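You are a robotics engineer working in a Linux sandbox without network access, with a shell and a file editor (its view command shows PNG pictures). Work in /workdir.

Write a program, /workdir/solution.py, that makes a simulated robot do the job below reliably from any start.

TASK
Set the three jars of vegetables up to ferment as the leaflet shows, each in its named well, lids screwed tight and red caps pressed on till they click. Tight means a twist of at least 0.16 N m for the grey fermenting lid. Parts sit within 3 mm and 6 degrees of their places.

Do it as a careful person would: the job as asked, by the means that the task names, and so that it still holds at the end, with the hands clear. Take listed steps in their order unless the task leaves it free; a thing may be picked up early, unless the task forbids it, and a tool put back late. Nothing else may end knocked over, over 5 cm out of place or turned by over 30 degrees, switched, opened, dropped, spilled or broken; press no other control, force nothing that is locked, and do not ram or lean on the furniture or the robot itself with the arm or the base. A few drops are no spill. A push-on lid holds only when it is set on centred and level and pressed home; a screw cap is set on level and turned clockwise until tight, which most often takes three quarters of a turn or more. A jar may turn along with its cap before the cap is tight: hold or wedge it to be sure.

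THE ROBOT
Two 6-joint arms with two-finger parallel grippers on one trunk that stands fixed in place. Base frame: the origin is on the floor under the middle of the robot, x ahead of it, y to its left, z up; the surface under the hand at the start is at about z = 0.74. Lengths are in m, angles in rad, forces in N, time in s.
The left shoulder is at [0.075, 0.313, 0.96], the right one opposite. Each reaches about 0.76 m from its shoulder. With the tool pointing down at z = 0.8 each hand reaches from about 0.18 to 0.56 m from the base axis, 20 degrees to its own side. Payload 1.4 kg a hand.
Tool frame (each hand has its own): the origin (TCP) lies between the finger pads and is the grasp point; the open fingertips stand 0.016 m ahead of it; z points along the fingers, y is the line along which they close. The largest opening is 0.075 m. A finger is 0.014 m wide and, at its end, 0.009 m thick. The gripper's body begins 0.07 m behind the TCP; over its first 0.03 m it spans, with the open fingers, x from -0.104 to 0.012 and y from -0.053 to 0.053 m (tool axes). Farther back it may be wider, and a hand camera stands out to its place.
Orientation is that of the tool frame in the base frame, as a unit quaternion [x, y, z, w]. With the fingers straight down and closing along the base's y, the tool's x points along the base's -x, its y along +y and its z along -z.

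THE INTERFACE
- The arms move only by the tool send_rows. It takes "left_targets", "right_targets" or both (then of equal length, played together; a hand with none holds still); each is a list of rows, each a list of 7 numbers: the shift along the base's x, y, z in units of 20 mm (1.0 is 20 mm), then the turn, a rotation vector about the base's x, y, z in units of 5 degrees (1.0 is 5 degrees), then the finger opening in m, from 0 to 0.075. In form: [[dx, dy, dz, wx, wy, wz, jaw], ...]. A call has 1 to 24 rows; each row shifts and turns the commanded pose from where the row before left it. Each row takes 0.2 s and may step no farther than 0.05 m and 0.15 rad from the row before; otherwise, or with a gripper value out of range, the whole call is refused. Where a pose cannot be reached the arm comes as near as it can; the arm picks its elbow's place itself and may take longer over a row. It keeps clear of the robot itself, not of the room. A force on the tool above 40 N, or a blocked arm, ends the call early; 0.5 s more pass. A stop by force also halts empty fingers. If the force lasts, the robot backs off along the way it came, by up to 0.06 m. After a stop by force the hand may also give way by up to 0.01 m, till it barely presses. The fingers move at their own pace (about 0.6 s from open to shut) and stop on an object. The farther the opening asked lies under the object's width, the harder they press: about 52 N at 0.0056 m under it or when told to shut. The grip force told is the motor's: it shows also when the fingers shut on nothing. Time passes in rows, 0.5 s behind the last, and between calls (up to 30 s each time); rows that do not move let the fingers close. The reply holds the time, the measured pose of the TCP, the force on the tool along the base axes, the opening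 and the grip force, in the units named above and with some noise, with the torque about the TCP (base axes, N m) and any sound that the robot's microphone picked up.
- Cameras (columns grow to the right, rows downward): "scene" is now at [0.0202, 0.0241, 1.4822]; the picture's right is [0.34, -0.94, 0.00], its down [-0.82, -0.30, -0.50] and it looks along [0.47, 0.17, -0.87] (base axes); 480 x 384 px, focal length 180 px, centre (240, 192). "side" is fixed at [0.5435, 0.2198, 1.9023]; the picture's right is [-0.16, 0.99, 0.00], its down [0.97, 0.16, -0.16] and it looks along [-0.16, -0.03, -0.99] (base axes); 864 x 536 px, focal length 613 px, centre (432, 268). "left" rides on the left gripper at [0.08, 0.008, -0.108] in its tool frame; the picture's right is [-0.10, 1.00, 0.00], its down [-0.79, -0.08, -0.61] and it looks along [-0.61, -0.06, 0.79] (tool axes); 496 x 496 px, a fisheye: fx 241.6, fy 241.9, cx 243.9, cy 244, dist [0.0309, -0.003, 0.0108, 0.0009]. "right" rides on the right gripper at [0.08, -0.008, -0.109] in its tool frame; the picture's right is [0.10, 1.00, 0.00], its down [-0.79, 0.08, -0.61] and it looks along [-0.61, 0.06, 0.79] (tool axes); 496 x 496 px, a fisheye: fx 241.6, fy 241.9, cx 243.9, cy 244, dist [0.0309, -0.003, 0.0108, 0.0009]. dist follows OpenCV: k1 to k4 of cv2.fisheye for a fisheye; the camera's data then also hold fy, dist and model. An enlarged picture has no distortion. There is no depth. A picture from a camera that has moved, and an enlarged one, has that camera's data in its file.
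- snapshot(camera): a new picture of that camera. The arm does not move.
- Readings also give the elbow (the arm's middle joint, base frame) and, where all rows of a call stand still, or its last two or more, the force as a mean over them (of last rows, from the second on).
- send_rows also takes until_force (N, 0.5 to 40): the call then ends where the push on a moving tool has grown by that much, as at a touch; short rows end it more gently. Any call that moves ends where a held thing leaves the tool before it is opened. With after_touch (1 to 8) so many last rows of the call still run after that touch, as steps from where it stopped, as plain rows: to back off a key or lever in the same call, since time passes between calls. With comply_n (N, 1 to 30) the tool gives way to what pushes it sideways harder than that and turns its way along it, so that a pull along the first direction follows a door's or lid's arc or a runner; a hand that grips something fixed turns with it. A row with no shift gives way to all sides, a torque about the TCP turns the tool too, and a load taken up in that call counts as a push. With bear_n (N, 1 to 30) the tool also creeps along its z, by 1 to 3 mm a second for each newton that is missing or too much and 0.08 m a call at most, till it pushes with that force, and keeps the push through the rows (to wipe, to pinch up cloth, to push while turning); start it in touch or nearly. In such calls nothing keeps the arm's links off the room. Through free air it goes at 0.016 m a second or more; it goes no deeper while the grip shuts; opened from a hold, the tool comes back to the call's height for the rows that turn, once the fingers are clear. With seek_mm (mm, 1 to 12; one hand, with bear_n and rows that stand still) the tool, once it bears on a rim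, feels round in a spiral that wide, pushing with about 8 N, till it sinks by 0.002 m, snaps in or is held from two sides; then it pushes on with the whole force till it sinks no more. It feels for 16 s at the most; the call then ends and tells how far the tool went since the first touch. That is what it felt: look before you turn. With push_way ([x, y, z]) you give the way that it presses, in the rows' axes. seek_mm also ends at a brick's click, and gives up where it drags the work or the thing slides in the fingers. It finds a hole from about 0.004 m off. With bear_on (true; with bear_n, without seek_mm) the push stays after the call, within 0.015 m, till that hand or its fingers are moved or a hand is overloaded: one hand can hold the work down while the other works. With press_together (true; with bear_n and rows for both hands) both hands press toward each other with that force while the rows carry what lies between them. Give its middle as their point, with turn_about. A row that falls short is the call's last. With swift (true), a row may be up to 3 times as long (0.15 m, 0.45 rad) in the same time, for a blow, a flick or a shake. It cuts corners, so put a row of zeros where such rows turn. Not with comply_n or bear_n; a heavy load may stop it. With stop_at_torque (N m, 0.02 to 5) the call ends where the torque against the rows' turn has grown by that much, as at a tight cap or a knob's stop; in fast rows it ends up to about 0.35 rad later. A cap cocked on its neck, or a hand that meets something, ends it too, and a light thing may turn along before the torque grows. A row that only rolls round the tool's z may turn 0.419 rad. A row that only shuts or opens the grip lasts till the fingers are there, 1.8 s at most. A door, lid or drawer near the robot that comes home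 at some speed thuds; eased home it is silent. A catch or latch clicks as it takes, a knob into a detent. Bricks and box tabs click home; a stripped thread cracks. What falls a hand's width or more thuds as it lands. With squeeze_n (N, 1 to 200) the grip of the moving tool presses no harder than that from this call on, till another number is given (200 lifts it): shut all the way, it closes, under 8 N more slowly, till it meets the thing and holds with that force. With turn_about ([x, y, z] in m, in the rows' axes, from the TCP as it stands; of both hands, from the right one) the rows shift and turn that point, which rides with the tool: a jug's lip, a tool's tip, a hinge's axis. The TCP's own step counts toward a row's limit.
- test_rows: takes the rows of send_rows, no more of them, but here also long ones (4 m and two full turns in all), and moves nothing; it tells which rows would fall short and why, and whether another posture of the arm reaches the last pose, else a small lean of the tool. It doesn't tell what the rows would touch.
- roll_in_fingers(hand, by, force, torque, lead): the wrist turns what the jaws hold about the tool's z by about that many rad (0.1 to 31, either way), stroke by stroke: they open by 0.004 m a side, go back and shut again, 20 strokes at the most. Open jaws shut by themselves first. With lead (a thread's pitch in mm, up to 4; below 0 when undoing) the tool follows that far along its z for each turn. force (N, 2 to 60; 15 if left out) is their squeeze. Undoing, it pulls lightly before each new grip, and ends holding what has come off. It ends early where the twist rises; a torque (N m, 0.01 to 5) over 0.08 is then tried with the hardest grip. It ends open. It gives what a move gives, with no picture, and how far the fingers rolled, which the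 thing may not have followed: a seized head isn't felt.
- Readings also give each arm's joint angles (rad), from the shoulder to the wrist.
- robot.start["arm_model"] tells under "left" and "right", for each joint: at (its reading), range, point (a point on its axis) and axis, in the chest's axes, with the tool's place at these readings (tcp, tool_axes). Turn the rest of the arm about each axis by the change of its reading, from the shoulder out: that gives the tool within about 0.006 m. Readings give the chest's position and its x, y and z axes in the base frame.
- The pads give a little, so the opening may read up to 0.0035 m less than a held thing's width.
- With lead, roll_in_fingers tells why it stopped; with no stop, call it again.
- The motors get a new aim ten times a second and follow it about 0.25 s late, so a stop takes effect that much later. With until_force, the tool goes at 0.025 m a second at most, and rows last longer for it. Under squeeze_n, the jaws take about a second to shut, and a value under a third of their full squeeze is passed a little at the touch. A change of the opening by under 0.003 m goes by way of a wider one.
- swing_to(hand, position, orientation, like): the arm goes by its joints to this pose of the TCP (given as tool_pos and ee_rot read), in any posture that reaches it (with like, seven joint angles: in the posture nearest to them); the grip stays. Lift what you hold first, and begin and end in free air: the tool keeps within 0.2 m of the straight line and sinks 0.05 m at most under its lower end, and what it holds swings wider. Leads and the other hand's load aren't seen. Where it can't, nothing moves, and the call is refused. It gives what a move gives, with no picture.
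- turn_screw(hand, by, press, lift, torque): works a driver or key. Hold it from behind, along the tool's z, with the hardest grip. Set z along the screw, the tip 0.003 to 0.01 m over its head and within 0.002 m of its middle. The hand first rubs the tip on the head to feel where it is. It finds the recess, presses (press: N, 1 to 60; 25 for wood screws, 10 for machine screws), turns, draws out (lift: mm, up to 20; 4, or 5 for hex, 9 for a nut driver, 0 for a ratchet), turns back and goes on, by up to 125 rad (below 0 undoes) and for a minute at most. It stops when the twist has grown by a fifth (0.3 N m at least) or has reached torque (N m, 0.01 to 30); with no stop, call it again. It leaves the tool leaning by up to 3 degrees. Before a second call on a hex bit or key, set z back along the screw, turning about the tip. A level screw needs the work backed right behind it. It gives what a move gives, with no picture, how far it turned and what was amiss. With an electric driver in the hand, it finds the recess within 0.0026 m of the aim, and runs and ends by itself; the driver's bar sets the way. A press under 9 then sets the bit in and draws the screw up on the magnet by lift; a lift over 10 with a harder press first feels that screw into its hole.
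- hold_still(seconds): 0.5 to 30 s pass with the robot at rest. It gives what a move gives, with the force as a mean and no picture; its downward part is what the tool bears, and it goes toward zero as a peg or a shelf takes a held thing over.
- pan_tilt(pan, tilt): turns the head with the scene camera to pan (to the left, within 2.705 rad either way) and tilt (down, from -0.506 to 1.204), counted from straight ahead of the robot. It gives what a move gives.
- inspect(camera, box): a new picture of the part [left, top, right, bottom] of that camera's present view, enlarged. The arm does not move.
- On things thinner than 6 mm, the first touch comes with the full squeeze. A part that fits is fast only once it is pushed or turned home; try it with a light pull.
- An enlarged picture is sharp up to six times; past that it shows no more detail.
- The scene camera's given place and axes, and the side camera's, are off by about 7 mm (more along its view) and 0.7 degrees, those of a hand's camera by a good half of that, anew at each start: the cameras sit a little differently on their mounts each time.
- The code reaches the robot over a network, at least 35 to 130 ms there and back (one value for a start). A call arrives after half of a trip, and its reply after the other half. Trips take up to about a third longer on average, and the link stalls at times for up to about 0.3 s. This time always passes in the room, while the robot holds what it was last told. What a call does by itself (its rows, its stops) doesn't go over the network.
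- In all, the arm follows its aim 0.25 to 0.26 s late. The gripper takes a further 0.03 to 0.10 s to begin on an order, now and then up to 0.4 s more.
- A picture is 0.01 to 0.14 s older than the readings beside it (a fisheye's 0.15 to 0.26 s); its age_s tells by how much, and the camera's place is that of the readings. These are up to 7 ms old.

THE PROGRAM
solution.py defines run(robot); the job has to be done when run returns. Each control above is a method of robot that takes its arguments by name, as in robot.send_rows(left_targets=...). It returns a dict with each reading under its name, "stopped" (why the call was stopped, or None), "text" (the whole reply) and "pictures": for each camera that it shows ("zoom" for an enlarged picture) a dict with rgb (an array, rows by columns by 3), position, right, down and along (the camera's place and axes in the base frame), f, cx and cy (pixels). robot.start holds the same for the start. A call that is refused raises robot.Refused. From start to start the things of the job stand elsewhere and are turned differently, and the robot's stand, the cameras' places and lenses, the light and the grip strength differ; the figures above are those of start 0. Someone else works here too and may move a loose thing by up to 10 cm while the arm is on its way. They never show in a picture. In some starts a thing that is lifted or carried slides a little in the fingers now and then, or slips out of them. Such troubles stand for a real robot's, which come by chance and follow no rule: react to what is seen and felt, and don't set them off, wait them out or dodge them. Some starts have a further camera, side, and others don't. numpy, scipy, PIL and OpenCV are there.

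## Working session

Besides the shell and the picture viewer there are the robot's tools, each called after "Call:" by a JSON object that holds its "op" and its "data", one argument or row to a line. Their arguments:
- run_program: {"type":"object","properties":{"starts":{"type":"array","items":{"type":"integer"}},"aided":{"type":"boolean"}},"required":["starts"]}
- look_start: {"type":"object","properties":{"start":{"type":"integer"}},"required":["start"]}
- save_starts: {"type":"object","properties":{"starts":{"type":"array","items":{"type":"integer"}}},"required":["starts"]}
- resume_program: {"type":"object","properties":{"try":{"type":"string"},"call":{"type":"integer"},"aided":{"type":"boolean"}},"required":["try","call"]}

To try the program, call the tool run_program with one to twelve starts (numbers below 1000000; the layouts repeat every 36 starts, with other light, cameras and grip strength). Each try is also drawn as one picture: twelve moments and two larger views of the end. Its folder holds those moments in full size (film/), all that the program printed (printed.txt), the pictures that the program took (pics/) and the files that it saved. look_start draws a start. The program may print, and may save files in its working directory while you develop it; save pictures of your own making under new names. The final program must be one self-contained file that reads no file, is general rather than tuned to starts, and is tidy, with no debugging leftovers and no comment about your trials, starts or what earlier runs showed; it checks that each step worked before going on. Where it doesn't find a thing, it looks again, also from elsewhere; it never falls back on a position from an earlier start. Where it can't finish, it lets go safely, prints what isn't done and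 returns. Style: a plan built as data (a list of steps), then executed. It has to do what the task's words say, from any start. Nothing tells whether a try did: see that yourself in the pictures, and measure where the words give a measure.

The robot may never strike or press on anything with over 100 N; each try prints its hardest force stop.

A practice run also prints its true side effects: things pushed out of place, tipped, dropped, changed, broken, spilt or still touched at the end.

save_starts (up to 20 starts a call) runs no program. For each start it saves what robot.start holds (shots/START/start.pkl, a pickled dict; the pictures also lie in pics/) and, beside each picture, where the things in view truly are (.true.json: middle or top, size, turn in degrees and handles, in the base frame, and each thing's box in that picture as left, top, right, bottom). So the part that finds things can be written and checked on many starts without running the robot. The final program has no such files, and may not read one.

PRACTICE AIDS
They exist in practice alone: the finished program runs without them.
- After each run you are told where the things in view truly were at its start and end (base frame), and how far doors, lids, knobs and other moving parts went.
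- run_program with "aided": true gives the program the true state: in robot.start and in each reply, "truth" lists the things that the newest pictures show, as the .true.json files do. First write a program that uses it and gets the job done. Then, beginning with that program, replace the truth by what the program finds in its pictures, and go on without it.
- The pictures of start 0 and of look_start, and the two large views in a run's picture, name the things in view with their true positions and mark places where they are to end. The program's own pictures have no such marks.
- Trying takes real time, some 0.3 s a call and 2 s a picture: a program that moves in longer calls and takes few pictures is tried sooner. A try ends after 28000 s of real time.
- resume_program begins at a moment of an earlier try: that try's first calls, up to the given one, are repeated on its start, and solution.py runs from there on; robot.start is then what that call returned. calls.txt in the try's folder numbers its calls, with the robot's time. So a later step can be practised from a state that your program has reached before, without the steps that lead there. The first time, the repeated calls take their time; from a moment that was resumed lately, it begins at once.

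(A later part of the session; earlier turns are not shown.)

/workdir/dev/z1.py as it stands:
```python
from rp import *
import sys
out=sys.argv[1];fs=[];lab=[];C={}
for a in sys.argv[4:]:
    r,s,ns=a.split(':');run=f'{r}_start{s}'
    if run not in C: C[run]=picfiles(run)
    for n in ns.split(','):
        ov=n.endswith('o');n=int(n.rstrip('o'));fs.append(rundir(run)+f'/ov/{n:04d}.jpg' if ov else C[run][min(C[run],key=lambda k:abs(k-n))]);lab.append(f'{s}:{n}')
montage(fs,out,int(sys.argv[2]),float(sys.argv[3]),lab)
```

View /workdir/dev/m.png

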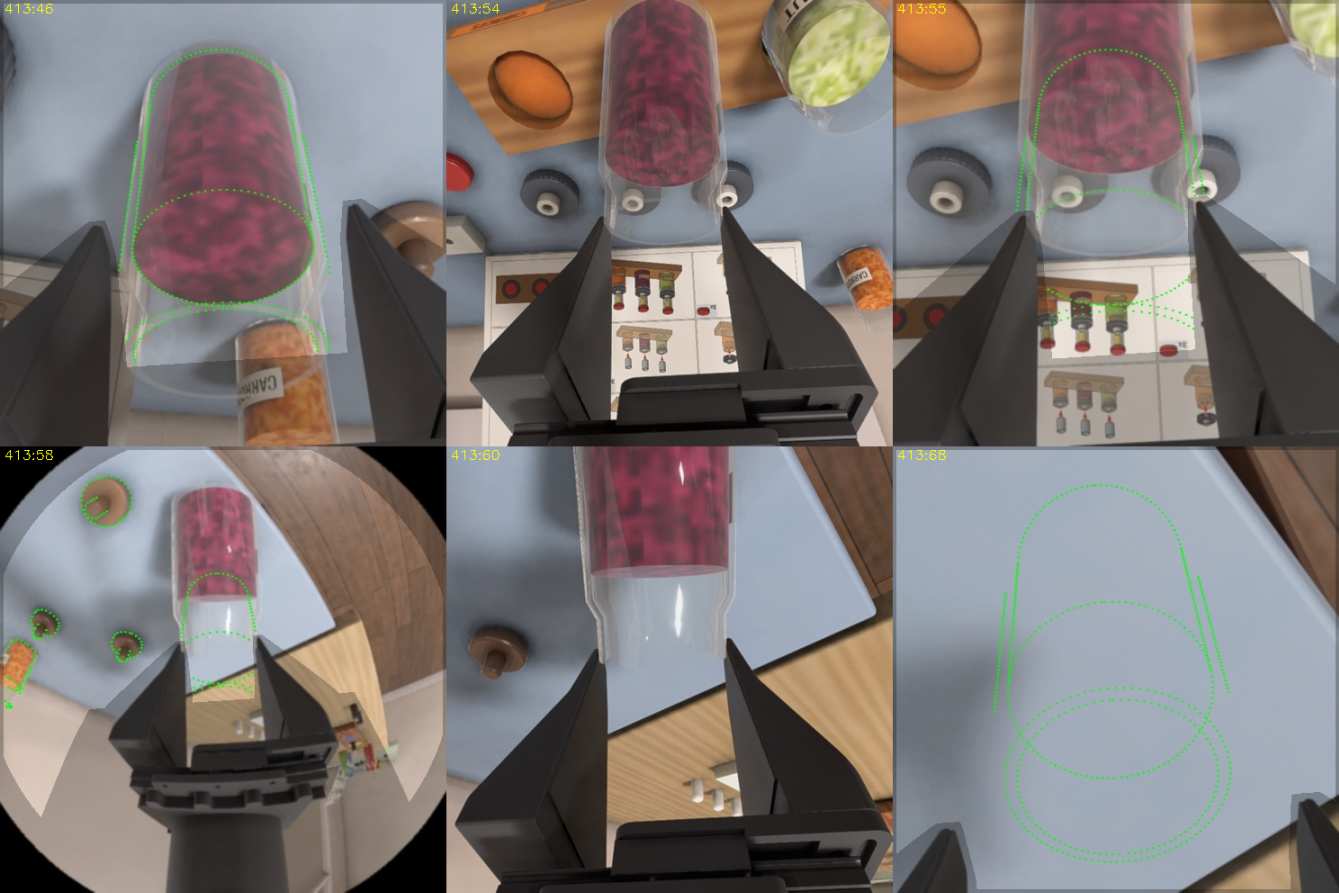

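```bash
cd /workdir/dev; sed -n 268,316p src/40_sight.py; sed -n 100,459p src/60_planner.py
```

```text
        colour = np.ones(len(places))
        if shape.dye:
            dye = carry(stance, np.array(shape.dye) * MM)
            for some in (dye[::len(dye) // 3], dye):
                colour = look.likeness(thing.colour, places[:, None] + some).mean(1) if len(places) else colour
                places, colour = places[colour > 0.2], colour[colour > 0.2]
        if not len(places):
            return []
        best = np.argsort(-colour)[:800 if shape.prism else None]
        places, colour = places[best], colour[best]
        frames = pose(places) @ stance
        eyes = (inverse(frames) @ camera)[:, :3, 3]
        facing, usual = np.arctan2(eyes[:, 1], eyes[:, 0]), np.median(eyes, 0)
        turned = frames @ spin((facing - np.arctan2(usual[1], usual[0])) * (not shape.prism))
        rows = outline(shape, usual, 2 * MM)
        points, pixels, normals = look.view.trace(inverse(camera) @ turned, rows[::max(len(rows) // 60, 1)])
        shown = look.view.shows(points)
        blur = max((2.4 if shape.prism else 1.6) * MM * look.view.focal[0] / norm(usual), 1.0)
        score = (look.view.support(pixels, normals, blur) * shown).sum(1) / np.maximum(shown.sum(1), 0.8 * shown.shape[1])
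        score *= np.minimum(0.3 + 1.4 * colour, 1) * max(blur / 1.6, 1.0)
        found = []
        while score.max() > 0.15 and len(found) < 6:
            found.append((score.max(), frames[score.argmax()]))
            score[norm(places - places[score.argmax()], axis=1) < (0.05 if shape.prism else 0.012)] = 0
        return found

    def discover(self, looks, rests, wanted, trials):
        """Looks for these like things, by trials of (places, stance), and takes the best fits for them."""
        shape, placed, fits = wanted[0].shape, self.placed(), []
        finds = [(score, look, frame) for look, rest in zip(looks, rests) for trial in trials
                 for score, frame in self.scan(rest, wanted[0], *trial)]
        for score, look, frame in sorted(finds, key=lambda find: -find[0]):
            rivals = sum(norm((fit[2] - frame) @ [0, 0, shape.height / 2, 1]) < 0.03 for fit in fits)
            if (len(fits) < 8 * len(wanted) and rivals < 5 and self.is_vacant(shape, frame, placed)
                    and not self.is_mirage(shape, frame)):
                fit = self.fit_resting(look, wanted[0], frame, placed)
                showing = self.visible_outline(look, shape, frame, placed)[1]
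                support = 3 * score ** 2 if shape.prism else min(0.6 + 1.2 * score, 1.0)
                merit = fit.share * min(showing + 0.35, 1.0) * support * (0.92 if lean(frame) > 1 else 1.0)
                fits.append((merit, look, frame @ nudge(fit.twist)))
        waiting = list(wanted)
        for merit, look, frame in sorted(fits, key=lambda fit: -fit[0]):
            if waiting and merit > (0.45 if shape.dye or lean(frame) > 1 else 0.55) and self.is_vacant(shape, frame, self.placed()):
                self.lay(waiting[-1], frame, 25)
                self.adopt(look, waiting.pop())

    @staticmethod
    def table_spread(shape, frame, across, twirl):
        """Spread of something that rests on the table; upright round things have no turn to speak of."""

def tilt_and_heading(tool):
    """What pointing() would need to give these tool axes."""
    return np.arctan2(-tool[2, 0], -tool[2, 2]), np.arctan2(-tool[0, 1], tool[1, 1])


def is_far(thing):
    return min(norm((thing.middle - foot)[:2]) for foot in ARM_FOOT.values()) > 0.67


@dataclass
class Move:
    """One carrying of a part: by which arm, held how, and to which pose on the table, if not home."""
    cost: float
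    arm: Arm
    thing: Thing
    part: Part
    grasp: np.ndarray
    place: np.ndarray = None


class Planner:
    """Chooses grasps and ways that reach and keep clear of all that is known."""

    FAR = 0.06

    def __init__(self, sight):
        self.sight, self.grudges = sight, []

    def obstacles(self, *but):
        return [(thing.shape, frame) for thing, frame in self.sight.placed()
                if thing not in but and thing.kind != "well" and not thing.in_hand()]

    def obstacles_later(self, thing):
        """What will stand in the way when it is a thing's turn."""
        kinds = list(PARTS)[:list(PARTS).index(thing.kind) + 1]
        obstacles = self.obstacles(thing, *(other for kind in kinds[:-1] for other in self.sight.all(kind)))
        for well in self.sight.all("well"):
            frames = {"well": well.frame}
            for kind in kinds:
                frames[kind] = raised(frames[PARTS[kind].onto], PARTS[kind].seat)
                obstacles.append((SHAPES[kind], frames[kind]))
        return obstacles

    def gaps(self, arm, joints, opening, obstacles, load=None, press=0.0):
        """The least room round hand, arm and load at each of these joints; the robot must be clear of the command, too."""
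        links, tool = arm.links_at(joints)
        balls, sizes = hand_balls(opening)
        load = np.zeros((0, 3)) if load is None else load
        centres = np.r_[balls, load]
        commands = [joints, joints + arm.straining(joints, press)] if press else [joints]
        from_robot = room_from_robot(arm.side, carry(chain(arm.side, np.array(commands))[2], centres)).min(0) - 0.005
        motor = links[:, 4] + 0.06 * chain(arm.side, joints)[1][:, 4]
        forearm = np.linspace(links[:, 3], links[:, 2], 7, axis=1)
        centres = np.concatenate([carry(tool, centres), motor[:, None], forearm], 1)
        radii = np.r_[sizes, np.zeros(len(load)), np.full(8, 0.037)]
        at_tips = np.r_[balls[:, 2] > 0, np.zeros(len(load) + 8)]
        far_edge = self.sight.table[np.argsort(self.sight.table[:, 0])[2:]]
        wall = np.interp(centres[..., 1], *far_edge[np.argsort(far_edge[:, 1])].T[::-1]) + 0.01 - centres[..., 0]
        over = centres[..., 2] - TABLE_Z - radii
        room = np.minimum(over + 0.008 * at_tips * (over > 0), wall - radii).clip(None, self.FAR)
        room[:, :-8] = np.minimum(room[:, :-8], from_robot - radii[:-8])
        for shape, frame in obstacles:
            hull = carry(frame, hull_of(shape))
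            low, high = hull.min(0) - self.FAR, hull.max(0) + self.FAR
            near = (centres[..., 2] < high[2]) & (abs(centres[..., 0] - (low[0] + high[0]) / 2) < (high[0] - low[0]) / 2) \
                & (abs(centres[..., 1] - (low[1] + high[1]) / 2) < (high[1] - low[1]) / 2)
            distance = shape_distance(shape, carry(inverse(frame), centres[near])) - radii[np.nonzero(near)[1]]
            room[near] = np.minimum(room[near], distance)
        return room.min(1)

    def costs(self, arm, tools, heights, opening, obstacles, fold=0.0, press=0.0, backed=raised):
        """What it costs to have the tool at these poses and these heights over them; inf where it can't.

        An arm whose elbow folds by less than fold is unsteady.
        """
        joints = arm.joints_for(backed(tools[..., None, :, :], heights))
        room = joint_room(joints).min(-1)
        cost = 6 * (0.15 - room).clip(0) + 0.12 * abs(joints[..., 0, 4:]).sum(-1)
        cost += 10 * (fold + FOREARM_BEND - joints[..., 0, 2]).clip(0) ** 2
        if press:
            cost += 6 * (0.03 - joint_room(joints[..., 0, :] + arm.straining(joints[..., 0, :], press))).clip(0)
        for side, tool in self.grudges:
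            apart = norm((tools - tool)[..., :3, :] * [[1.3, 1.3, 1.3, 30], [1.3, 1.3, 1.3, 30], [1.3, 1.3, 1.3, 0]], axis=(-2, -1))
            cost += 2.0 * np.exp(-apart ** 2) * (side == arm.side)
        cost[room < 0] = np.inf
        able = np.isfinite(cost)
        if able.any():
            gap = self.gaps(arm, joints[able].reshape(-1, 6), opening, obstacles, press=press).reshape(-1, len(heights)).min(1)
            cost[able] += np.where(gap > 1.5 * MM, 1.5 * (1 - gap / 0.012).clip(0) ** 2, np.inf)
        return cost

    @staticmethod
    def headings(arm, frame, rolls=(0,)):
        """Headings round a part, in its frame, from which the fingers close about level."""
        if abs(frame[2, 2]) < 0.94:
            return np.arctan2(frame[2, 1], frame[2, 0]) + np.radians(grid([0, 180], rolls).sum(1))
        away = frame[:3, :3].T @ (frame[:3, 3] - ARM_FOOT[arm.side]) * frame[2, 2]
        return np.arctan2(away[1], away[0]) + np.radians([0, 7, -7, *range(15, 136, 15), *range(-15, -136, -15)])

    def grasps(self, arm, thing, frame, part=None, tilts=None, obstacles=None):
        """For each tilt, the cost and the grasp that are best to take a thing from this pose or leave it there."""
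        part = part or PARTS[thing.kind]
        tilts, askew = (np.radians(part.tilts), np.radians(part.askew)) if tilts is None else (tilts, np.zeros(1))
        heading, askew = grid(self.headings(arm, frame, part.rolls), askew).T
        grasps, heights = part.held_at(heading, tilts[:, None], askew), np.linspace(0, part.hover, 3)
        obstacles = (obstacles or self.obstacles(thing)) + [(thing.shape, frame)] * part.endwise
        cost = self.costs(arm, frame @ grasps, heights, part.opening, obstacles, 0.65, backed=part.backed)
        cost += 2 * abs((frame @ grasps)[..., 2, 1]) + 4 * askew ** 2
        best = np.arange(len(tilts)), cost.argmin(1)
        leans = np.arcsin(np.clip(-(frame @ grasps[best])[:, 2, 0], -1, 1))
        return cost[best] + ((leans - BEST_TILT) / (70 * DEG)) ** 2, grasps[best]

    def fittings(self, arm, thing, base, tilts=None):
        """For each tilt, the cost and the grasp that are best to fit a part onto its base."""
        part = PARTS[thing.kind]
        tilts = np.radians(part.tilts) if tilts is None else tilts
        grasps = part.held_at(self.headings(arm, base.frame)[None], tilts[:, None])
        low = max(part.release, part.mouth - part.grasp + 0.014)
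        heights = np.array([low, (low + part.mouth) / 2 + 0.012, part.mouth + 0.025])
        opening = min(part.width + 0.012, WIDE_OPEN)
        cost = self.costs(arm, base.frame @ grasps, heights, opening, self.obstacles(thing), 1.0, part.press)
        best = np.arange(len(tilts)), cost.argmin(1)
        return cost[best] + ((tilts - BEST_TILT) / part.leeway) ** 2, grasps[best]

    def ease(self, arm, joints, lid):
        """How far a hand on a lid is from a joint's end, a stretched elbow or a neighbour; it is steady above zero."""
        room = np.minimum(joint_room(joints), joint_room(joints + arm.straining(joints, WEDGING_PRESS)) + 0.03)
        gaps = self.gaps(arm, joints, WIDE_OPEN, self.obstacles(lid), press=WEDGING_PRESS)
        return np.min([3 * (room - 0.08), joints[:, 2] - FOREARM_BEND - 0.65, 100 * (gaps - 0.003)], 0)

    def stroke(self, arm, lid):
        """The grasp from which the hand can turn a lid the farthest clockwise, and the least ease on that way."""
        away = lid.frame[:3, 3] - ARM_FOOT[arm.side]
        headings = np.arctan2(away[1], away[0]) - span(100 * DEG, 10 * DEG)
        tilts = np.radians([8, 14, 20, 26, 32, 38, 44])
        grasps = PARTS["lid"].held_at(headings[None], tilts[:, None])
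        ease = self.ease(arm, arm.joints_for(pose(lid.frame[:3, 3]) @ grasps).reshape(-1, 6), lid).reshape(len(tilts), -1)
        level = min(max(ease[:, first:first + 7].min(1).max() for first in range(len(headings) - 6)), 0.0)
        if level < -0.35:
            raise Trouble("there is no room to turn the lid")
        widths = np.stack([(ease[:, first:] >= level).cumprod(1).sum(1) for first in range(len(headings))], 1)
        merit = widths * (1 - abs(tilts[:, None] - BEST_TILT))
        return grasps.reshape(-1, 4, 4)[merit.argmax()], level

    def free_spots(self, thing, taker, giver, obstacles, tilt=0.0):
        """Free spots of the table, those first that the taker and the giver, leaning so, reach most easily."""
        spots = self.sight.table_points(0.015, 0.05)
        away = [(spots - ARM_FOOT[arm.side]) * [1, 1, 0] for arm in (taker, giver)]
        before = spots - 0.15 * unit(away[1]) + (0.08 * np.cos(tilt) - 0.03) * UP
        room, camera_room = np.min([shape_distance(shape, carry(inverse(frame), np.r_[spots + 0.01 * UP, before]))
                                    for shape, frame in obstacles], 0).reshape(2, -1)
        room -= thing.shape.bodies[-1][0] * MM
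        cost = 25 * (0.07 - room).clip(0) + 6 * (abs(norm(away[0], axis=1) - 0.41) - 0.07).clip(0)
        cost += 3 * (abs(norm(away[1], axis=1) - 0.4 - 0.15 * tilt) - 0.08).clip(0)
        cost += 60 * (0.035 - camera_room).clip(0) * (tilt > 0.7)
        cost += 10 * (0.28 - spots[:, 0]).clip(0) + 0.5 * norm(spots - thing.middle, axis=1)
        chosen = []
        for index in np.argsort(cost):
            if room[index] > 0.022 and len(chosen) < 8 and all(norm(spots[index] - spot) > 0.05 for spot in chosen):
                chosen.append(spots[index])
        return chosen

    def relays(self, giver, thing, part, picks, taker, onward=0.0, later=()):
        """Moves that take a thing, with these costs and grasps, to spots where the taker can get it."""
        easiest = picks[1][picks[0].argmin()]
        if any(part.askew):
            yield Move(picks[0].min() + 4, giver, thing, part, easiest)
            return
        tilt = tilt_and_heading(easiest)[0]
        for spot in self.free_spots(thing, taker, giver, self.obstacles(thing) + list(later), tilt):
            again = (self.grasps(taker, thing, pose(spot), obstacles=later)[0] + onward).min()
            there = picks[0] + self.grasps(giver, thing, pose(spot), part)[0]
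            yield Move(there.min() + again, giver, thing, part, picks[1][there.argmin()], pose(spot))

    @staticmethod
    def takeovers(holding, part):
        """Grasps that take a part from a hand that holds it so, and what their closeness to that hand costs."""
        usual = PARTS[part.kind]
        grasps = usual.held_at(*grid(np.arange(0, 360, 30) * DEG, np.array([0, 15, 30]) * DEG).T)
        (held, radii), (coming, _) = hand_balls(part.opening), hand_balls(usual.opening)
        coming = carry(raised(grasps[:, None], np.array([0, 0.012, 0.03])), coming)
        gaps = (norm(coming[..., None, :] - carry(holding, held), axis=-1) - radii - radii[:, None]).min((1, 2, 3))
        return np.where(gaps > 2 * MM, 3 * (1 - gaps / 0.012).clip(0) ** 2, np.inf), grasps

    def meeting(self, giver, taker):
        """A pose in the air for the part that the giver holds, and the grasp with which the taker gets it there."""
        holding, obstacles = inverse(giver.held.frame) @ giver.frame, self.obstacles()
        closeness, grasps = self.takeovers(holding, giver.part)
        toward = np.sign(ARM_FOOT[taker.side][1]) * np.radians([60, 90, 120, 150])
        heading, tilt, twirl = grid(toward, np.radians([30, 60, 90, 120]), np.arange(0, 360, 30) * DEG).T
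        axes = spin(heading) @ pose(axes=turn(tilt[:, None] * [0, 1, 0])) @ spin(twirl)
        frames = (pose(grid([0.3, 0.38], [-0.1, 0, 0.1], [0.94, 1.0, 1.07]))[:, None] @ axes).reshape(-1, 4, 4)
        giving = joint_room(giver.joints_for(frames @ holding))
        frames, giving = frames[giving > 0.1], giving[giving > 0.1]
        ways = raised(grasps[:, None], np.array([0, STANDOFF]))
        room = np.minimum(joint_room(taker.joints_for(frames[:, None, None] @ ways)).min(-1), giving[:, None])
        which, way = np.unravel_index(np.argsort(closeness - 3 * room, axis=None)[:400], room.shape)
        cost = closeness[way] + self.costs(giver, frames[which] @ holding, np.array([-0.03, 0]), giver.part.opening, obstacles, 0.8)
        cost += self.costs(taker, frames[which, None] @ ways[way], np.array([-0.03, 0]), WIDE_OPEN, obstacles, 0.8).mean(1)
        if not np.isfinite(cost).any():
            raise Trouble(f"the hands cannot meet round the {giver.held.kind}")
        return frames[which[cost.argmin()]], grasps[way[cost.argmin()]]

    def rescue(self, arm, thing):
        """The move that takes a fallen part up by its foot, for the other hand to take it over."""
        part = LOW_GRIPS[thing.kind]
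        cost, grasps = self.grasps(arm, thing, thing.frame, part)
        cost += [self.takeovers(grasp, part)[0].min() if np.isfinite(able) else 0 for able, grasp in zip(cost, grasps)]
        return Move(cost.min() + 3, arm, thing, part, grasps[cost.argmin()])

    def drag(self, arm, thing):
        """The move that draws a part nearer under the shut fingertips of a hand on its side; one that lies, lengthwise."""
        frame, obstacles = thing.frame, self.obstacles(thing)
        outward = spin(np.arctan2(*(thing.middle - ARM_FOOT[arm.side])[1::-1]))
        if lean(frame) < 1:
            short, height = DRAG_POINTS[thing.kind]
            touch = pose(frame[:3, 3]) @ outward @ pose([-short, 0, height + 0.008])
            angles = np.arange(-50, 51, 25) * DEG
        else:
            radius, bottom, top = np.array(thing.shape.bodies[-1]) * MM
            touch = pose(carry(frame, (bottom + top) / 2 * UP) + (radius + 0.008) * UP) @ outward
            along = (inverse(outward) @ frame)[:2, 2]
            angles = [np.arctan2(*(along * np.sign(along[0]))[::-1])]
        heading, tilt, roll = grid(np.arange(-32, 33, 8), np.arange(46, 79, 2), [-90, -75, -60, -45, 45, 60, 75, 90]).T * DEG
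        tools = touch @ pose(axes=pointing(heading, tilt)) @ spin(roll) @ pose(-GRASP_POINT)
        cost = self.costs(arm, tools, np.array([-0.006, 0.02, 0.04]), 0.0, obstacles, 0.8)
        tools, cost = tools[np.argsort(cost)[:60]], np.sort(cost)[:60]
        length, angle = grid([0.03, 0.05, 0.07], angles).T
        ways = carry(outward, -length[:, None] * np.c_[np.cos(angle), np.sin(angle), 0 * angle])
        stages = np.linspace(ways / 5, ways, 5, axis=1)
        swept = carry(frame, hull_of(thing.shape)) + stages[:, :, None]
        room = np.min([shape_distance(shape, carry(inverse(at), swept)).min(2) for shape, at in obstacles], 0)
        ends = np.where(room.min(1) > 0.004, 40 * (0.035 - room[:, -1]).clip(0) + abs(angle), np.inf)
        ends += 30 * (norm((thing.middle + ways - ARM_FOOT[arm.side])[:, :2], axis=1) - 0.63).clip(0)
        on_the_way = self.costs(arm, pose(stages)[:, :, None] @ tools, np.array([-0.006, 0.04]), 0.0, obstacles)
        cost = cost + ends[:, None] + on_the_way.max(1)
        way, tool = np.unravel_index(cost.argmin(), cost.shape)
        part = replace(PARTS[thing.kind], grasp=thing.shape.height, drags=True)
        return Move(cost.min() + 4, arm, thing, part, inverse(frame) @ tools[tool], pose(ways[way]) @ frame)

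    def drags(self, things):
        """The moves that draw those of these things nearer which are far from both arms."""
        return [self.drag(arm, thing) for thing in things for arm in self.sight.arms.values()
                if is_far(thing) and (thing.kind in DRAG_POINTS if lean(thing.frame) < 1 else thing.kind in ("airlock", "float"))
                and lean(thing.frame) < 1.75]

    def picks(self, thing, obstacles=None):
        """For each arm and each grip that may suit a thing: the costs and the grasps to take it."""
        found, part = {}, PARTS[thing.kind]
        for arm in self.sight.arms.values() if lean(thing.frame) < 1.75 else ():
            found[arm, thing, part] = self.grasps(arm, thing, thing.frame, part, None, obstacles)
            for grip in FAR_GRIPS if lean(thing.frame) < 1 else END_GRIPS:
                if grip.kind == thing.kind and found[arm, thing, part][0].min() > 2.0:
                    cost, grasps = self.grasps(arm, thing, thing.frame, grip, None, obstacles)
                    found[arm, thing, grip] = cost + 0.7, grasps
        return found

    def clearings(self, thing):
        """The moves that take away a loose part which keeps the hands from a thing."""
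        loose = [other for other in self.sight.things if other.is_loose()]
        for (arm, _, grip), (cost, grasps) in self.picks(thing, self.obstacles(*loose)).items():
            tool = thing.frame @ grasps[[cost.argmin()]]
            for other in loose if np.isfinite(cost.min()) else ():
                if other is not thing and np.isinf(self.costs(arm, tool, np.zeros(1), grip.opening, [(other.shape, other.frame)])):
                    for way, pick in self.picks(other).items():
                        yield from self.relays(*way, pick, self.sight.arms["left"], cost.min() + 4)

    def best_move(self, things, base):
        """The easiest next move toward having one of these like things on the base."""
        arms, part = list(self.sight.arms.values()), PARTS[things[0].kind]
        fits = {arm: self.fittings(arm, things[0], base) for arm in arms}
        taker = min(arms, key=lambda arm: fits[arm][0].min())
        if things[0].parent is base:
            cost, grasps = fits[taker]
            return Move(cost.min(), taker, things[0], part, grasps[cost.argmin()])
        picks = {way: pick for thing in things for way, pick in self.picks(thing).items()}
        moves = [self.rescue(arm, thing) for thing in things for arm in arms if lean(thing.frame) > 1]
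        for (arm, thing, grip), (cost, grasps) in picks.items():
            if grip is part:
                both = cost + fits[arm][0]
                moves.append(Move(both.min(), arm, thing, part, grasps[both.argmin()]))
        onward = fits[taker][0] + 1.0 + 0.6 * (part.kind == "airlock")
        for way, pick in sorted(picks.items(), key=lambda entry: entry[1][0].min()):
            if pick[0].min() + onward.min() < min(move.cost for move in moves):
                moves += self.relays(*way, pick, taker, onward)
        if min(move.cost for move in moves) > 5:
            moves += self.drags(things)
        if min(move.cost for move in moves) == np.inf:
            moves += [move for thing in things for move in self.clearings(thing)]
        return min(moves, key=lambda move: move.cost)

    def way_out(self, thing):
        """A move that takes a thing from where it is far off or the growing stacks would hem it in, if it needs one."""
        arms, later = list(self.sight.arms.values()), self.obstacles_later(thing)
        places = pose(0.009 * np.array(ring(1, 0, 4))) @ thing.frame
        hemmed, place = max(((min(self.grasps(arm, thing, place, obstacles=later)[0].min() for arm in arms), place)
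                             for place in places), key=lambda entry: entry[0])
        now = min(self.grasps(arm, thing, place)[0].min() for arm in arms)
        if hemmed < 1.6 or now + 0.8 >= hemmed and not is_far(thing):
            return None
        moves = [move for way, pick in self.picks(thing).items() if pick[0].min() < hemmed - 0.8
                 for move in self.relays(*way, pick, self.sight.arms["left"], later=later)]
        if min((move.cost for move in moves), default=np.inf) > 5:
            moves += self.drags([thing])
        return min((move for move in moves if move.cost < hemmed), key=lambda move: move.cost, default=None)

    def viewpoint(self, point, arms):
        """One of these arms and a pose of its tool from which the hand's camera looks down on a point of the table."""
        best = np.inf, None, None
        for arm in arms:
            tilts = np.radians([15, 25, 5, 35, 45, -5, -15])
            tools = pose(point, pointing(self.headings(arm, pose(point))[None], tilts[:, None])) @ pose(-0.2 * UP)
            cost = self.costs(arm, tools, np.array([-0.02, 0.0]), WIDE_OPEN, self.obstacles(), 0.5) + abs(tilts[:, None] - BEST_TILT)
            best = min(best, (cost.min(), arm, tools.reshape(-1, 4, 4)[cost.argmin()]), key=lambda choice: choice[0])
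        return best[1:]

    def route(self, arm, goal, tolerance=0.016):
        """Corners of a way to these joints that keeps clear, rising and drawing in as needed."""
        obstacles, opening, load = self.obstacles(), max(arm.opening, arm.jaw), None
        for other in self.sight.arms.values():
            if other is not arm and not other.parked:
                obstacles += [(HAND, other.frame)] + ([(other.held.shape, other.held.frame)] if other.held else [])
        if arm.held:
            load = carry(inverse(arm.frame) @ arm.held.frame, hull_of(arm.held.shape))
        ends = np.array([arm.joints, goal])
        end_gaps = self.gaps(arm, ends, opening, obstacles, load)
        end_tools = arm.links_at(ends)[1]
        wanted = 0.022 + (0.0 if arm.side in self.sight.aimed else 0.03)

        def lack(start, end):
            joints = np.linspace(start, end, int(abs(end - start).max() / 0.035) + 3)
            tools = arm.links_at(joints)[1]
            gone = norm(tools[:, None, :3, 3] - end_tools[:, :3, 3], axis=2)
            need = np.minimum((end_gaps - 0.002 + 0.2 * gone).min(1), wanted)
            spill = 0.0
            if arm.held and arm.held.kind == "jar":
                seat = inverse(arm.frame) @ arm.held.frame
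                spill = 0.1 * (lean(tools @ seat).max() - lean(end_tools @ seat).max() - 0.2)
            return max((need - self.gaps(arm, joints, opening, obstacles, load)).max(), spill, 0.0)

        def lifts(end, tool):
            inward = unit((ARM_FOOT[arm.side] - tool[:3, 3]) * [1, 1, 0])
            steps = grid([0.03, 0.06, 0.1, 0.14, 0.19], [0, 0.05, 0.1, 0.17]) @ np.array([UP, inward])
            joints = arm.joints_for(pose(steps) @ tool)
            able = joint_room(joints) > 0.02
            return [(0.0, 0.0, end)] + [(lack(end, lift), norm(step), lift) for lift, step in zip(joints[able], steps[able])]

        pairs = itertools.product(*(lifts(end, tool) for end, tool in zip(ends, end_tools)))
        best = np.inf, None
        for up, down in sorted(pairs, key=lambda pair: 50 * max(pair[0][0], pair[1][0]) + pair[0][1] + pair[1][1]):
            if max(up[0], down[0]) < best[0]:
                best = min(best, (max(up[0], down[0], lack(up[2], down[2])), [up[2], down[2], goal]), key=lambda way: way[0])
            if best[0] < 0.001:
                break
        if best[0] > tolerance:
            raise Hindered(f"the {arm.side} arm finds no clear way")
        return best[1]
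```

```bash
cd /workdir/runs/041_start406; awk '/^STEP airlock for the carrot  try 0/{f=1} f' log.txt | cut -c1-200 | head -36; cd ..; grep -h -B1 -A0 -E "look [0-9]+ .*(jar|air|lid|wei|flo|cap):0\.[0-9]+\[[-0-9.]+ [-0-9.]+ -([4-9]|[1-9][0-9])\.[0-9]\]" 04[01]_*/log.txt | grep -A1 -E "drv .* w (5[0-9]|3[0-9]|4[0-9]|1[0-9]|20)\." | grep look | cut -c1-150 | head -40
```

```text
STEP airlock for the carrot  try 0 call 379 cpu 70 wall 865
PICK airlock right at[686.9 -227.0 774.0] cost 1.92 tilt 40 short 0.0 place ('[452.6 156.7 740.0]', '[0.0 0.0 1.0]')
  drv 381 r n29 at[681.6 -231.6 849.7] miss[1.6 -2.9 7.5] F[-17.5 -0.6 6.4] Tz -0.52 w 53.7  
  look 382 air:0.73 
  look 383 air:0.83[1.2 0.3 -1.1] 
  drv 384 r n4 at[684.1 -232.9 849.5] miss[3.5 -4.7 7.6] F[-16.5 4.3 13.5] Tz -1.00 w 53.3  
  drv 385 r n3 at[685.7 -231.9 848.2] miss[5.1 -4.0 6.3] F[-12.4 1.0 14.1] Tz -0.82 w 53.7  
  drv 386 r n3 at[687.5 -229.6 848.6] miss[7.0 -1.9 6.9] F[-6.3 0.5 9.4] Tz -0.43 w 53.7  
  drv 387 r n3 at[689.5 -229.5 848.0] miss[9.1 -2.0 6.4] F[-5.1 -1.1 6.6] Tz -0.35 w 53.7  
   TEXT 388 stopped in row 5 (right hand): the force on the tool passed its limit at 52 N (the readings are from after the stop); the commanded pose is now the measured one
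  drv 388 r n7 at[691.3 -235.0 847.9] miss[10.3 -7.1 44.7] F[-7.4 1.7 6.5] Tz -0.27 w 53.8  
TROUBLE Hindered('the right arm was stopped: stopped in row 5 (right hand): the force on the tool passed its limit at 52 N (the readings are from after the stop); the commanded pose is now the measure
PRINT airlock for the carrot: the right arm was stopped: stopped in row 5 (right hand): the force on the tool passed its limit at 52 N (the readings are from after the stop); the commanded pose is now
STEP airlock for the carrot (recover) try 1 call 388 cpu 71 wall 880
  drv 389 r n7 at[690.2 -233.7 889.4] miss[-1.1 1.5 -3.5] F[0.5 0.8 -1.3] Tz -0.01 w 53.7  
  drv 391 r n33 at[112.9 -616.1 1022.1] miss[5.2 -6.0 5.7] F[0.4 -2.6 0.8] Tz -0.03 w 53.7  
  look 393 lea:1.00[0.2 -0.3 0.4] sta:0.97[-0.0 -0.0 0.0] rac:0.74[0.1 -0.2 0.0] 
  look 399 rac:0.97 cap:0.88 cap:1.00 cap:0.97 flo:0.94 flo:0.97 flo:0.99 
  look 399 lea:1.00 sta:0.87 rac:0.94 wel:0.85 wel:0.91 wel:0.90 cap:1.00 flo:1.00 lid:0.96 lid:0.78 lid:0.90 air:0.81 air:0.74 
  look 399 sta:0.93 
  look 399 lea:1.00 rac:0.97 cap:0.95 cap:0.98 cap:1.00 flo:0.97 air:0.71 
  look 399 lea:0.92 rac:0.89 cap:1.00 flo:1.00 lid:0.92 air:0.87 air:0.80 
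  look 399 lea:1.00 
  SURVEY missing []
STEP airlock for the carrot  try 1 call 399 cpu 74 wall 895
PICK airlock right at[687.3 -227.4 773.9] cost 3.88 tilt 40 short 0.0 place False
  drv 401 r n38 at[674.8 -226.0 843.9] miss[-5.5 0.5 1.7] F[-4.7 -0.1 0.5] Tz -0.03 w 53.7  
  look 402 air:0.70 
  look 403 air:0.82[1.0 -0.1 -0.2] 
  drv 404 r n2 at[671.0 -228.4 834.3] miss[-8.9 -2.0 -8.2] F[-4.7 -0.8 0.7] Tz 0.02 w 53.7  
  drv 405 r n4 at[671.8 -225.7 834.1] miss[-7.9 0.6 -8.5] F[-4.6 -0.8 0.6] Tz 0.03 w 53.7  
  drv 406 r n3 at[675.4 -227.6 835.2] miss[-4.3 -1.2 -7.3] F[1.7 -0.1 0.4] Tz -0.04 w 53.7  
  drv 407 r n5 at[674.9 -227.8 802.0] miss[-5.4 -1.3 -2.7] F[-13.8 -2.3 4.2] Tz 0.31 w 53.8  
  look 408 air:0.83[0.3 0.2 -0.4] 
  drv 409 r n3 at[674.1 -225.3 800.4] miss[-6.2 1.1 -2.2] F[-16.0 -2.8 4.9] Tz 0.47 w 53.6  
  drv 410 r n2 at[673.6 -227.2 800.5] miss[-6.6 -0.7 -2.2] F[-17.0 -3.3 5.3] Tz 0.55 w 53.6  
  look 539 sta:0.84 cap:0.97[0.0 -0.3 -5.3] flo:0.93 lid:0.77 flo:0.86 lid:0.68 lid:0.57 wel:0.86 air:0.72 
  look 239 sta:0.85 lid:0.85 wei:0.61 wei:0.63 wei:0.66 lid:0.86 flo:0.92 flo:0.98 flo:0.80 cap:1.00 jar:0.66[-4.6 0.8 -6.2] jar:0.74 wel:0.86 jar:0.5
  look 468 sta:0.88 lid:0.86 wei:0.91[-2.1 -0.2 -6.6] wei:0.71 flo:0.99 flo:0.94 jar:0.60[-3.5 0.6 1.9] wel:0.87 jar:0.62 wel:0.79 wel:0.50 
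  look 618 lid:0.96[-5.7 -1.6 -12.1] cap:1.00[-4.0 -3.3 -0.6] cap:1.00[-3.6 -2.8 -0.6] cap:1.00 flo:0.97 air:0.83 air:0.76 
  look 350 flo:0.97[-3.6 -4.1 -5.9] flo:0.97 flo:0.96 air:0.84 
  look 310 sta:0.74 lid:0.85 lid:0.99[8.6 -4.4 -23.1] wei:0.86 wei:0.69 cap:0.95 cap:1.00 flo:0.99 jar:0.56[2.7 -2.0 -0.1] jar:0.72 wel:0.79 wel:0.91 
  look 596 sta:0.78 cap:1.00 lid:0.83 flo:0.71[1.2 -0.3 -7.3] wei:0.57 jar:0.55 wel:0.59 
```

```bash
cd /workdir/runs/041_start412; awk '/^STEP jar for the kraut  try 0/{f=1} f' log.txt | cut -c1-200 | grep -v "look 3[0-9] \(lea\|rac\|sta\)" | head -44
```

```text
STEP jar for the kraut  try 0 call 14 cpu 12 wall 34
PICK jar left at[485.4 677.1 792.6] cost 0.22 tilt 30 short 0.0 place False
  drv 15 l n21 at[384.6 132.5 952.3] miss[1.0 -0.9 0.2] F[-1.1 1.0 -1.0] Tz -0.02 w 75.1  
  look 17 sta:0.85 flo:0.99 flo:0.99 cap:0.99 lid:0.84 lid:0.95 wei:0.80 flo:0.97 lid:0.73 cap:0.99 wel:1.00 wel:0.99 wel:0.97 air:0.63 
  drv 18 l n22 at[452.2 649.8 978.6] miss[-0.3 1.5 0.0] F[-1.9 -2.3 -0.1] Tz 0.04 w 75.1  
  look 19 wei:0.84 lid:0.97 jar:0.71 jar:0.71 
  drv 20 l n6 at[483.6 674.4 878.6] miss[0.1 -1.1 -0.0] F[-1.2 -0.2 1.4] Tz -0.06 w 75.1  
  look 21 wei:0.82 jar:0.76 jar:0.74 
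  look 22 jar:0.86[-1.0 -0.5 0.5] 
  drv 23 l n9 at[484.4 676.3 815.2] miss[0.7 0.6 1.5] F[0.3 0.7 1.6] Tz -0.02 w 75.1  
  look 24 jar:0.80[-0.5 0.2 0.4] 
  drv 25 l n1 at[484.2 675.5 811.8] miss[0.5 -0.1 0.1] F[0.6 0.0 0.9] Tz -0.02 w 75.1  
  grip 26 (0.0,) -> 57.0 f 57.9 moved[0.4 0.4 0.2]
  drv 27 l n5 at[481.3 672.1 830.8] miss[-3.4 -3.8 -6.2] F[1.1 0.4 -3.7] Tz -0.02 w 57.0  
   TEXT 28 stopped in row 10 (left hand): the held thing left the tool; the commanded pose is now the measured one
  drv 28 l n29 at[511.6 585.4 876.6] miss[81.2 274.7 14.7] F[-3.6 -1.8 -0.3] Tz -0.02 w 0.0  
TROUBLE Hindered('the left arm was stopped: stopped in row 10 (left hand): the held thing left the tool; the commanded pose is now the measured one') at ['fit:2406', 'go_over:2000', 'travel:1360', 'dr
PRINT jar for the kraut: the left arm was stopped: stopped in row 10 (left hand): the held thing left the tool; the commanded pose is now the measured one
STEP jar for the kraut (recover) try 1 call 28 cpu 15 wall 66
  grip 29 (0.0,) -> 0.0 f 45.0 moved[-1.9 1.1 -0.3]
  LOSE jar [513.7 588.9 857.0]
  drv 30 l n8 at[507.4 585.4 916.5] miss[-2.4 -1.1 -4.8] F[0.9 0.3 -0.9] Tz 0.03 w 0.0  
  drv 31 l n21 at[95.2 618.9 1018.8] miss[-3.3 2.0 1.1] F[-0.6 2.6 0.3] Tz 0.03 w 0.0  
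  FOUND jar [512.7 648.1 792.5] lean 0 [-0.0 0.0 1.0] share 0.82 None
  SURVEY missing []
STEP jar for the kraut  try 1 call 39 cpu 18 wall 82
PICK jar left at[512.7 648.1 792.5] cost 0.23 tilt 30 short 0.0 place False
  drv 40 l n23 at[510.1 644.5 879.9] miss[1.8 -0.3 1.3] F[-3.4 -3.6 0.2] Tz -0.01 w 75.1  
  look 41 wei:0.86 jar:0.79 jar:0.77 
  look 42 jar:0.86[-0.5 -0.2 0.5] 
  RESTS 43 jar False now 603@0/0.87 | 187@90/0.44 604@0/0.87 true tilt None
  drv 44 l n10 at[508.4 645.9 812.5] miss[0.4 1.1 -1.0] F[-3.7 -3.2 0.3] Tz -0.04 w 75.1  
  look 45 jar:0.81[-0.8 1.4 0.2] 
  grip 46 (0.0,) -> 57.2 f 58.4 moved[0.7 -0.3 -0.5]
  drv 47 l n5 at[506.2 640.7 832.6] miss[-2.9 -3.7 -4.4] F[-0.1 -0.2 -4.6] Tz 0.01 w 57.2  
  drv 49 l n28 at[426.8 309.6 864.0] miss[-1.2 -2.6 -1.0] F[1.8 0.8 -2.7] Tz 0.03 w 57.2  
  look 50 sta:0.77 lid:0.81 lid:0.77 wei:0.92 lid:0.87 jar:0.80 wel:0.91 wel:1.00 jar:0.81 wel:0.91 jar:0.68 
  look 51 wel:0.77[-0.3 0.5 0.3] jar:0.87[-0.2 0.2 0.1] 
  drv 52 l n5 at[427.4 310.5 844.6] miss[0.2 -0.6 0.8] F[0.0 0.7 -1.7] Tz -0.02 w 57.2  
  look 53 wel:0.90[-0.4 1.2 -0.9] jar:0.86[-0.2 0.1 0.1] 
  drv 54 l n1 at[428.5 311.3 843.5] miss[0.3 0.2 -0.3] F[-2.1 -0.8 -1.9] Tz -0.03 w 57.2  
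  drv 55 l n3 at[429.4 310.8 832.7] miss[-0.7 -0.5 -0.1] F[-1.5 -0.2 -2.3] Tz -0.04 w 57.2 p0  foot 760.7 true []
  drv 56 l n9 at[426.8 310.4 822.9] miss[-0.5 -0.9 0.9] F[-0.4 0.0 0.2] Tz 0.04 w 57.2 p0  foot 750.9 true []
  drv 57 l n3 at[426.2 311.0 822.6] miss[-0.6 0.6 -0.3] F[1.0 -0.2 2.9] Tz 0.00 w 57.2 p2  foot 750.6 true []
```

```bash
cd /workdir/runs/041_start406; awk '/^STEP airlock for the carrot  try 1 call 399/{f=1} f' log.txt | cut -c1-170 | sed -n 12,26p; cd /workdir/dev; python z1.py m.png 3 0.9 041:406:382o,383o,393o,402o,408o 2>&1 | tail -3
```

```text
  drv 410 r n2 at[673.6 -227.2 800.5] miss[-6.6 -0.7 -2.2] F[-17.0 -3.3 5.3] Tz 0.55 w 53.6  
  drv 411 r n2 at[672.9 -227.9 800.9] miss[-7.3 -1.4 -1.9] F[-17.4 -3.5 6.4] Tz 0.57 w 53.2  
  drv 412 r n3 at[671.6 -226.9 799.6] miss[-8.6 -0.4 -3.4] F[-17.0 -3.3 6.0] Tz 0.55 w 53.2  
  grip 413 (0.0,) -> 31.5 f 56.8 moved[2.9 1.2 -0.6]
  drv 414 r n5 at[673.9 -227.0 817.8] miss[-0.6 -1.2 -6.3] F[0.7 1.1 -1.5] Tz 0.01 w 31.5  
  drv 416 r n33 at[300.5 -46.5 961.0] miss[0.4 3.5 6.4] F[0.3 1.1 -0.4] Tz -0.05 w 31.5  
  look 417 sta:0.81 lid:0.97 lid:0.75 wei:0.62 flo:0.91 wel:0.80 wel:0.86 air:0.62 air:0.68 air:0.57 
  look 418 lid:0.98[0.5 0.0 0.3] air:0.80[0.8 1.1 0.3] 
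  drv 419 r n6 at[297.7 -52.2 933.1] miss[-1.3 -1.2 -0.2] F[-0.9 -0.1 -0.1] Tz 0.02 w 31.5  
  look 420 lid:0.95[0.2 0.3 0.1] air:0.84[0.2 0.3 -0.1] 
  drv 421 r n1 at[299.1 -50.3 933.9] miss[-0.2 0.6 0.6] F[-1.5 0.0 -0.6] Tz -0.04 w 31.5  
  drv 422 r n3 at[301.4 -49.4 923.4] miss[0.5 0.2 0.7] F[-1.1 -0.3 -0.7] Tz -0.00 w 31.5 p0  foot 864.3 true []
  drv 423 r n9 at[298.8 -51.0 917.6] miss[-0.1 0.1 1.5] F[1.2 1.9 0.0] Tz 0.01 w 31.5 p0  foot 859.0 true []
  drv 424 r n3 at[296.0 -53.5 914.0] miss[-2.8 -2.5 -3.8] F[1.1 2.0 3.1] Tz -0.02 w 31.5 p8  foot 855.2 true []
  drv 425 r n3 at[295.0 -54.3 911.8] miss[-3.8 -3.2 -6.1] F[1.3 1.1 8.5] Tz 0.02 w 31.5 p15  foot 852.8 true []
```

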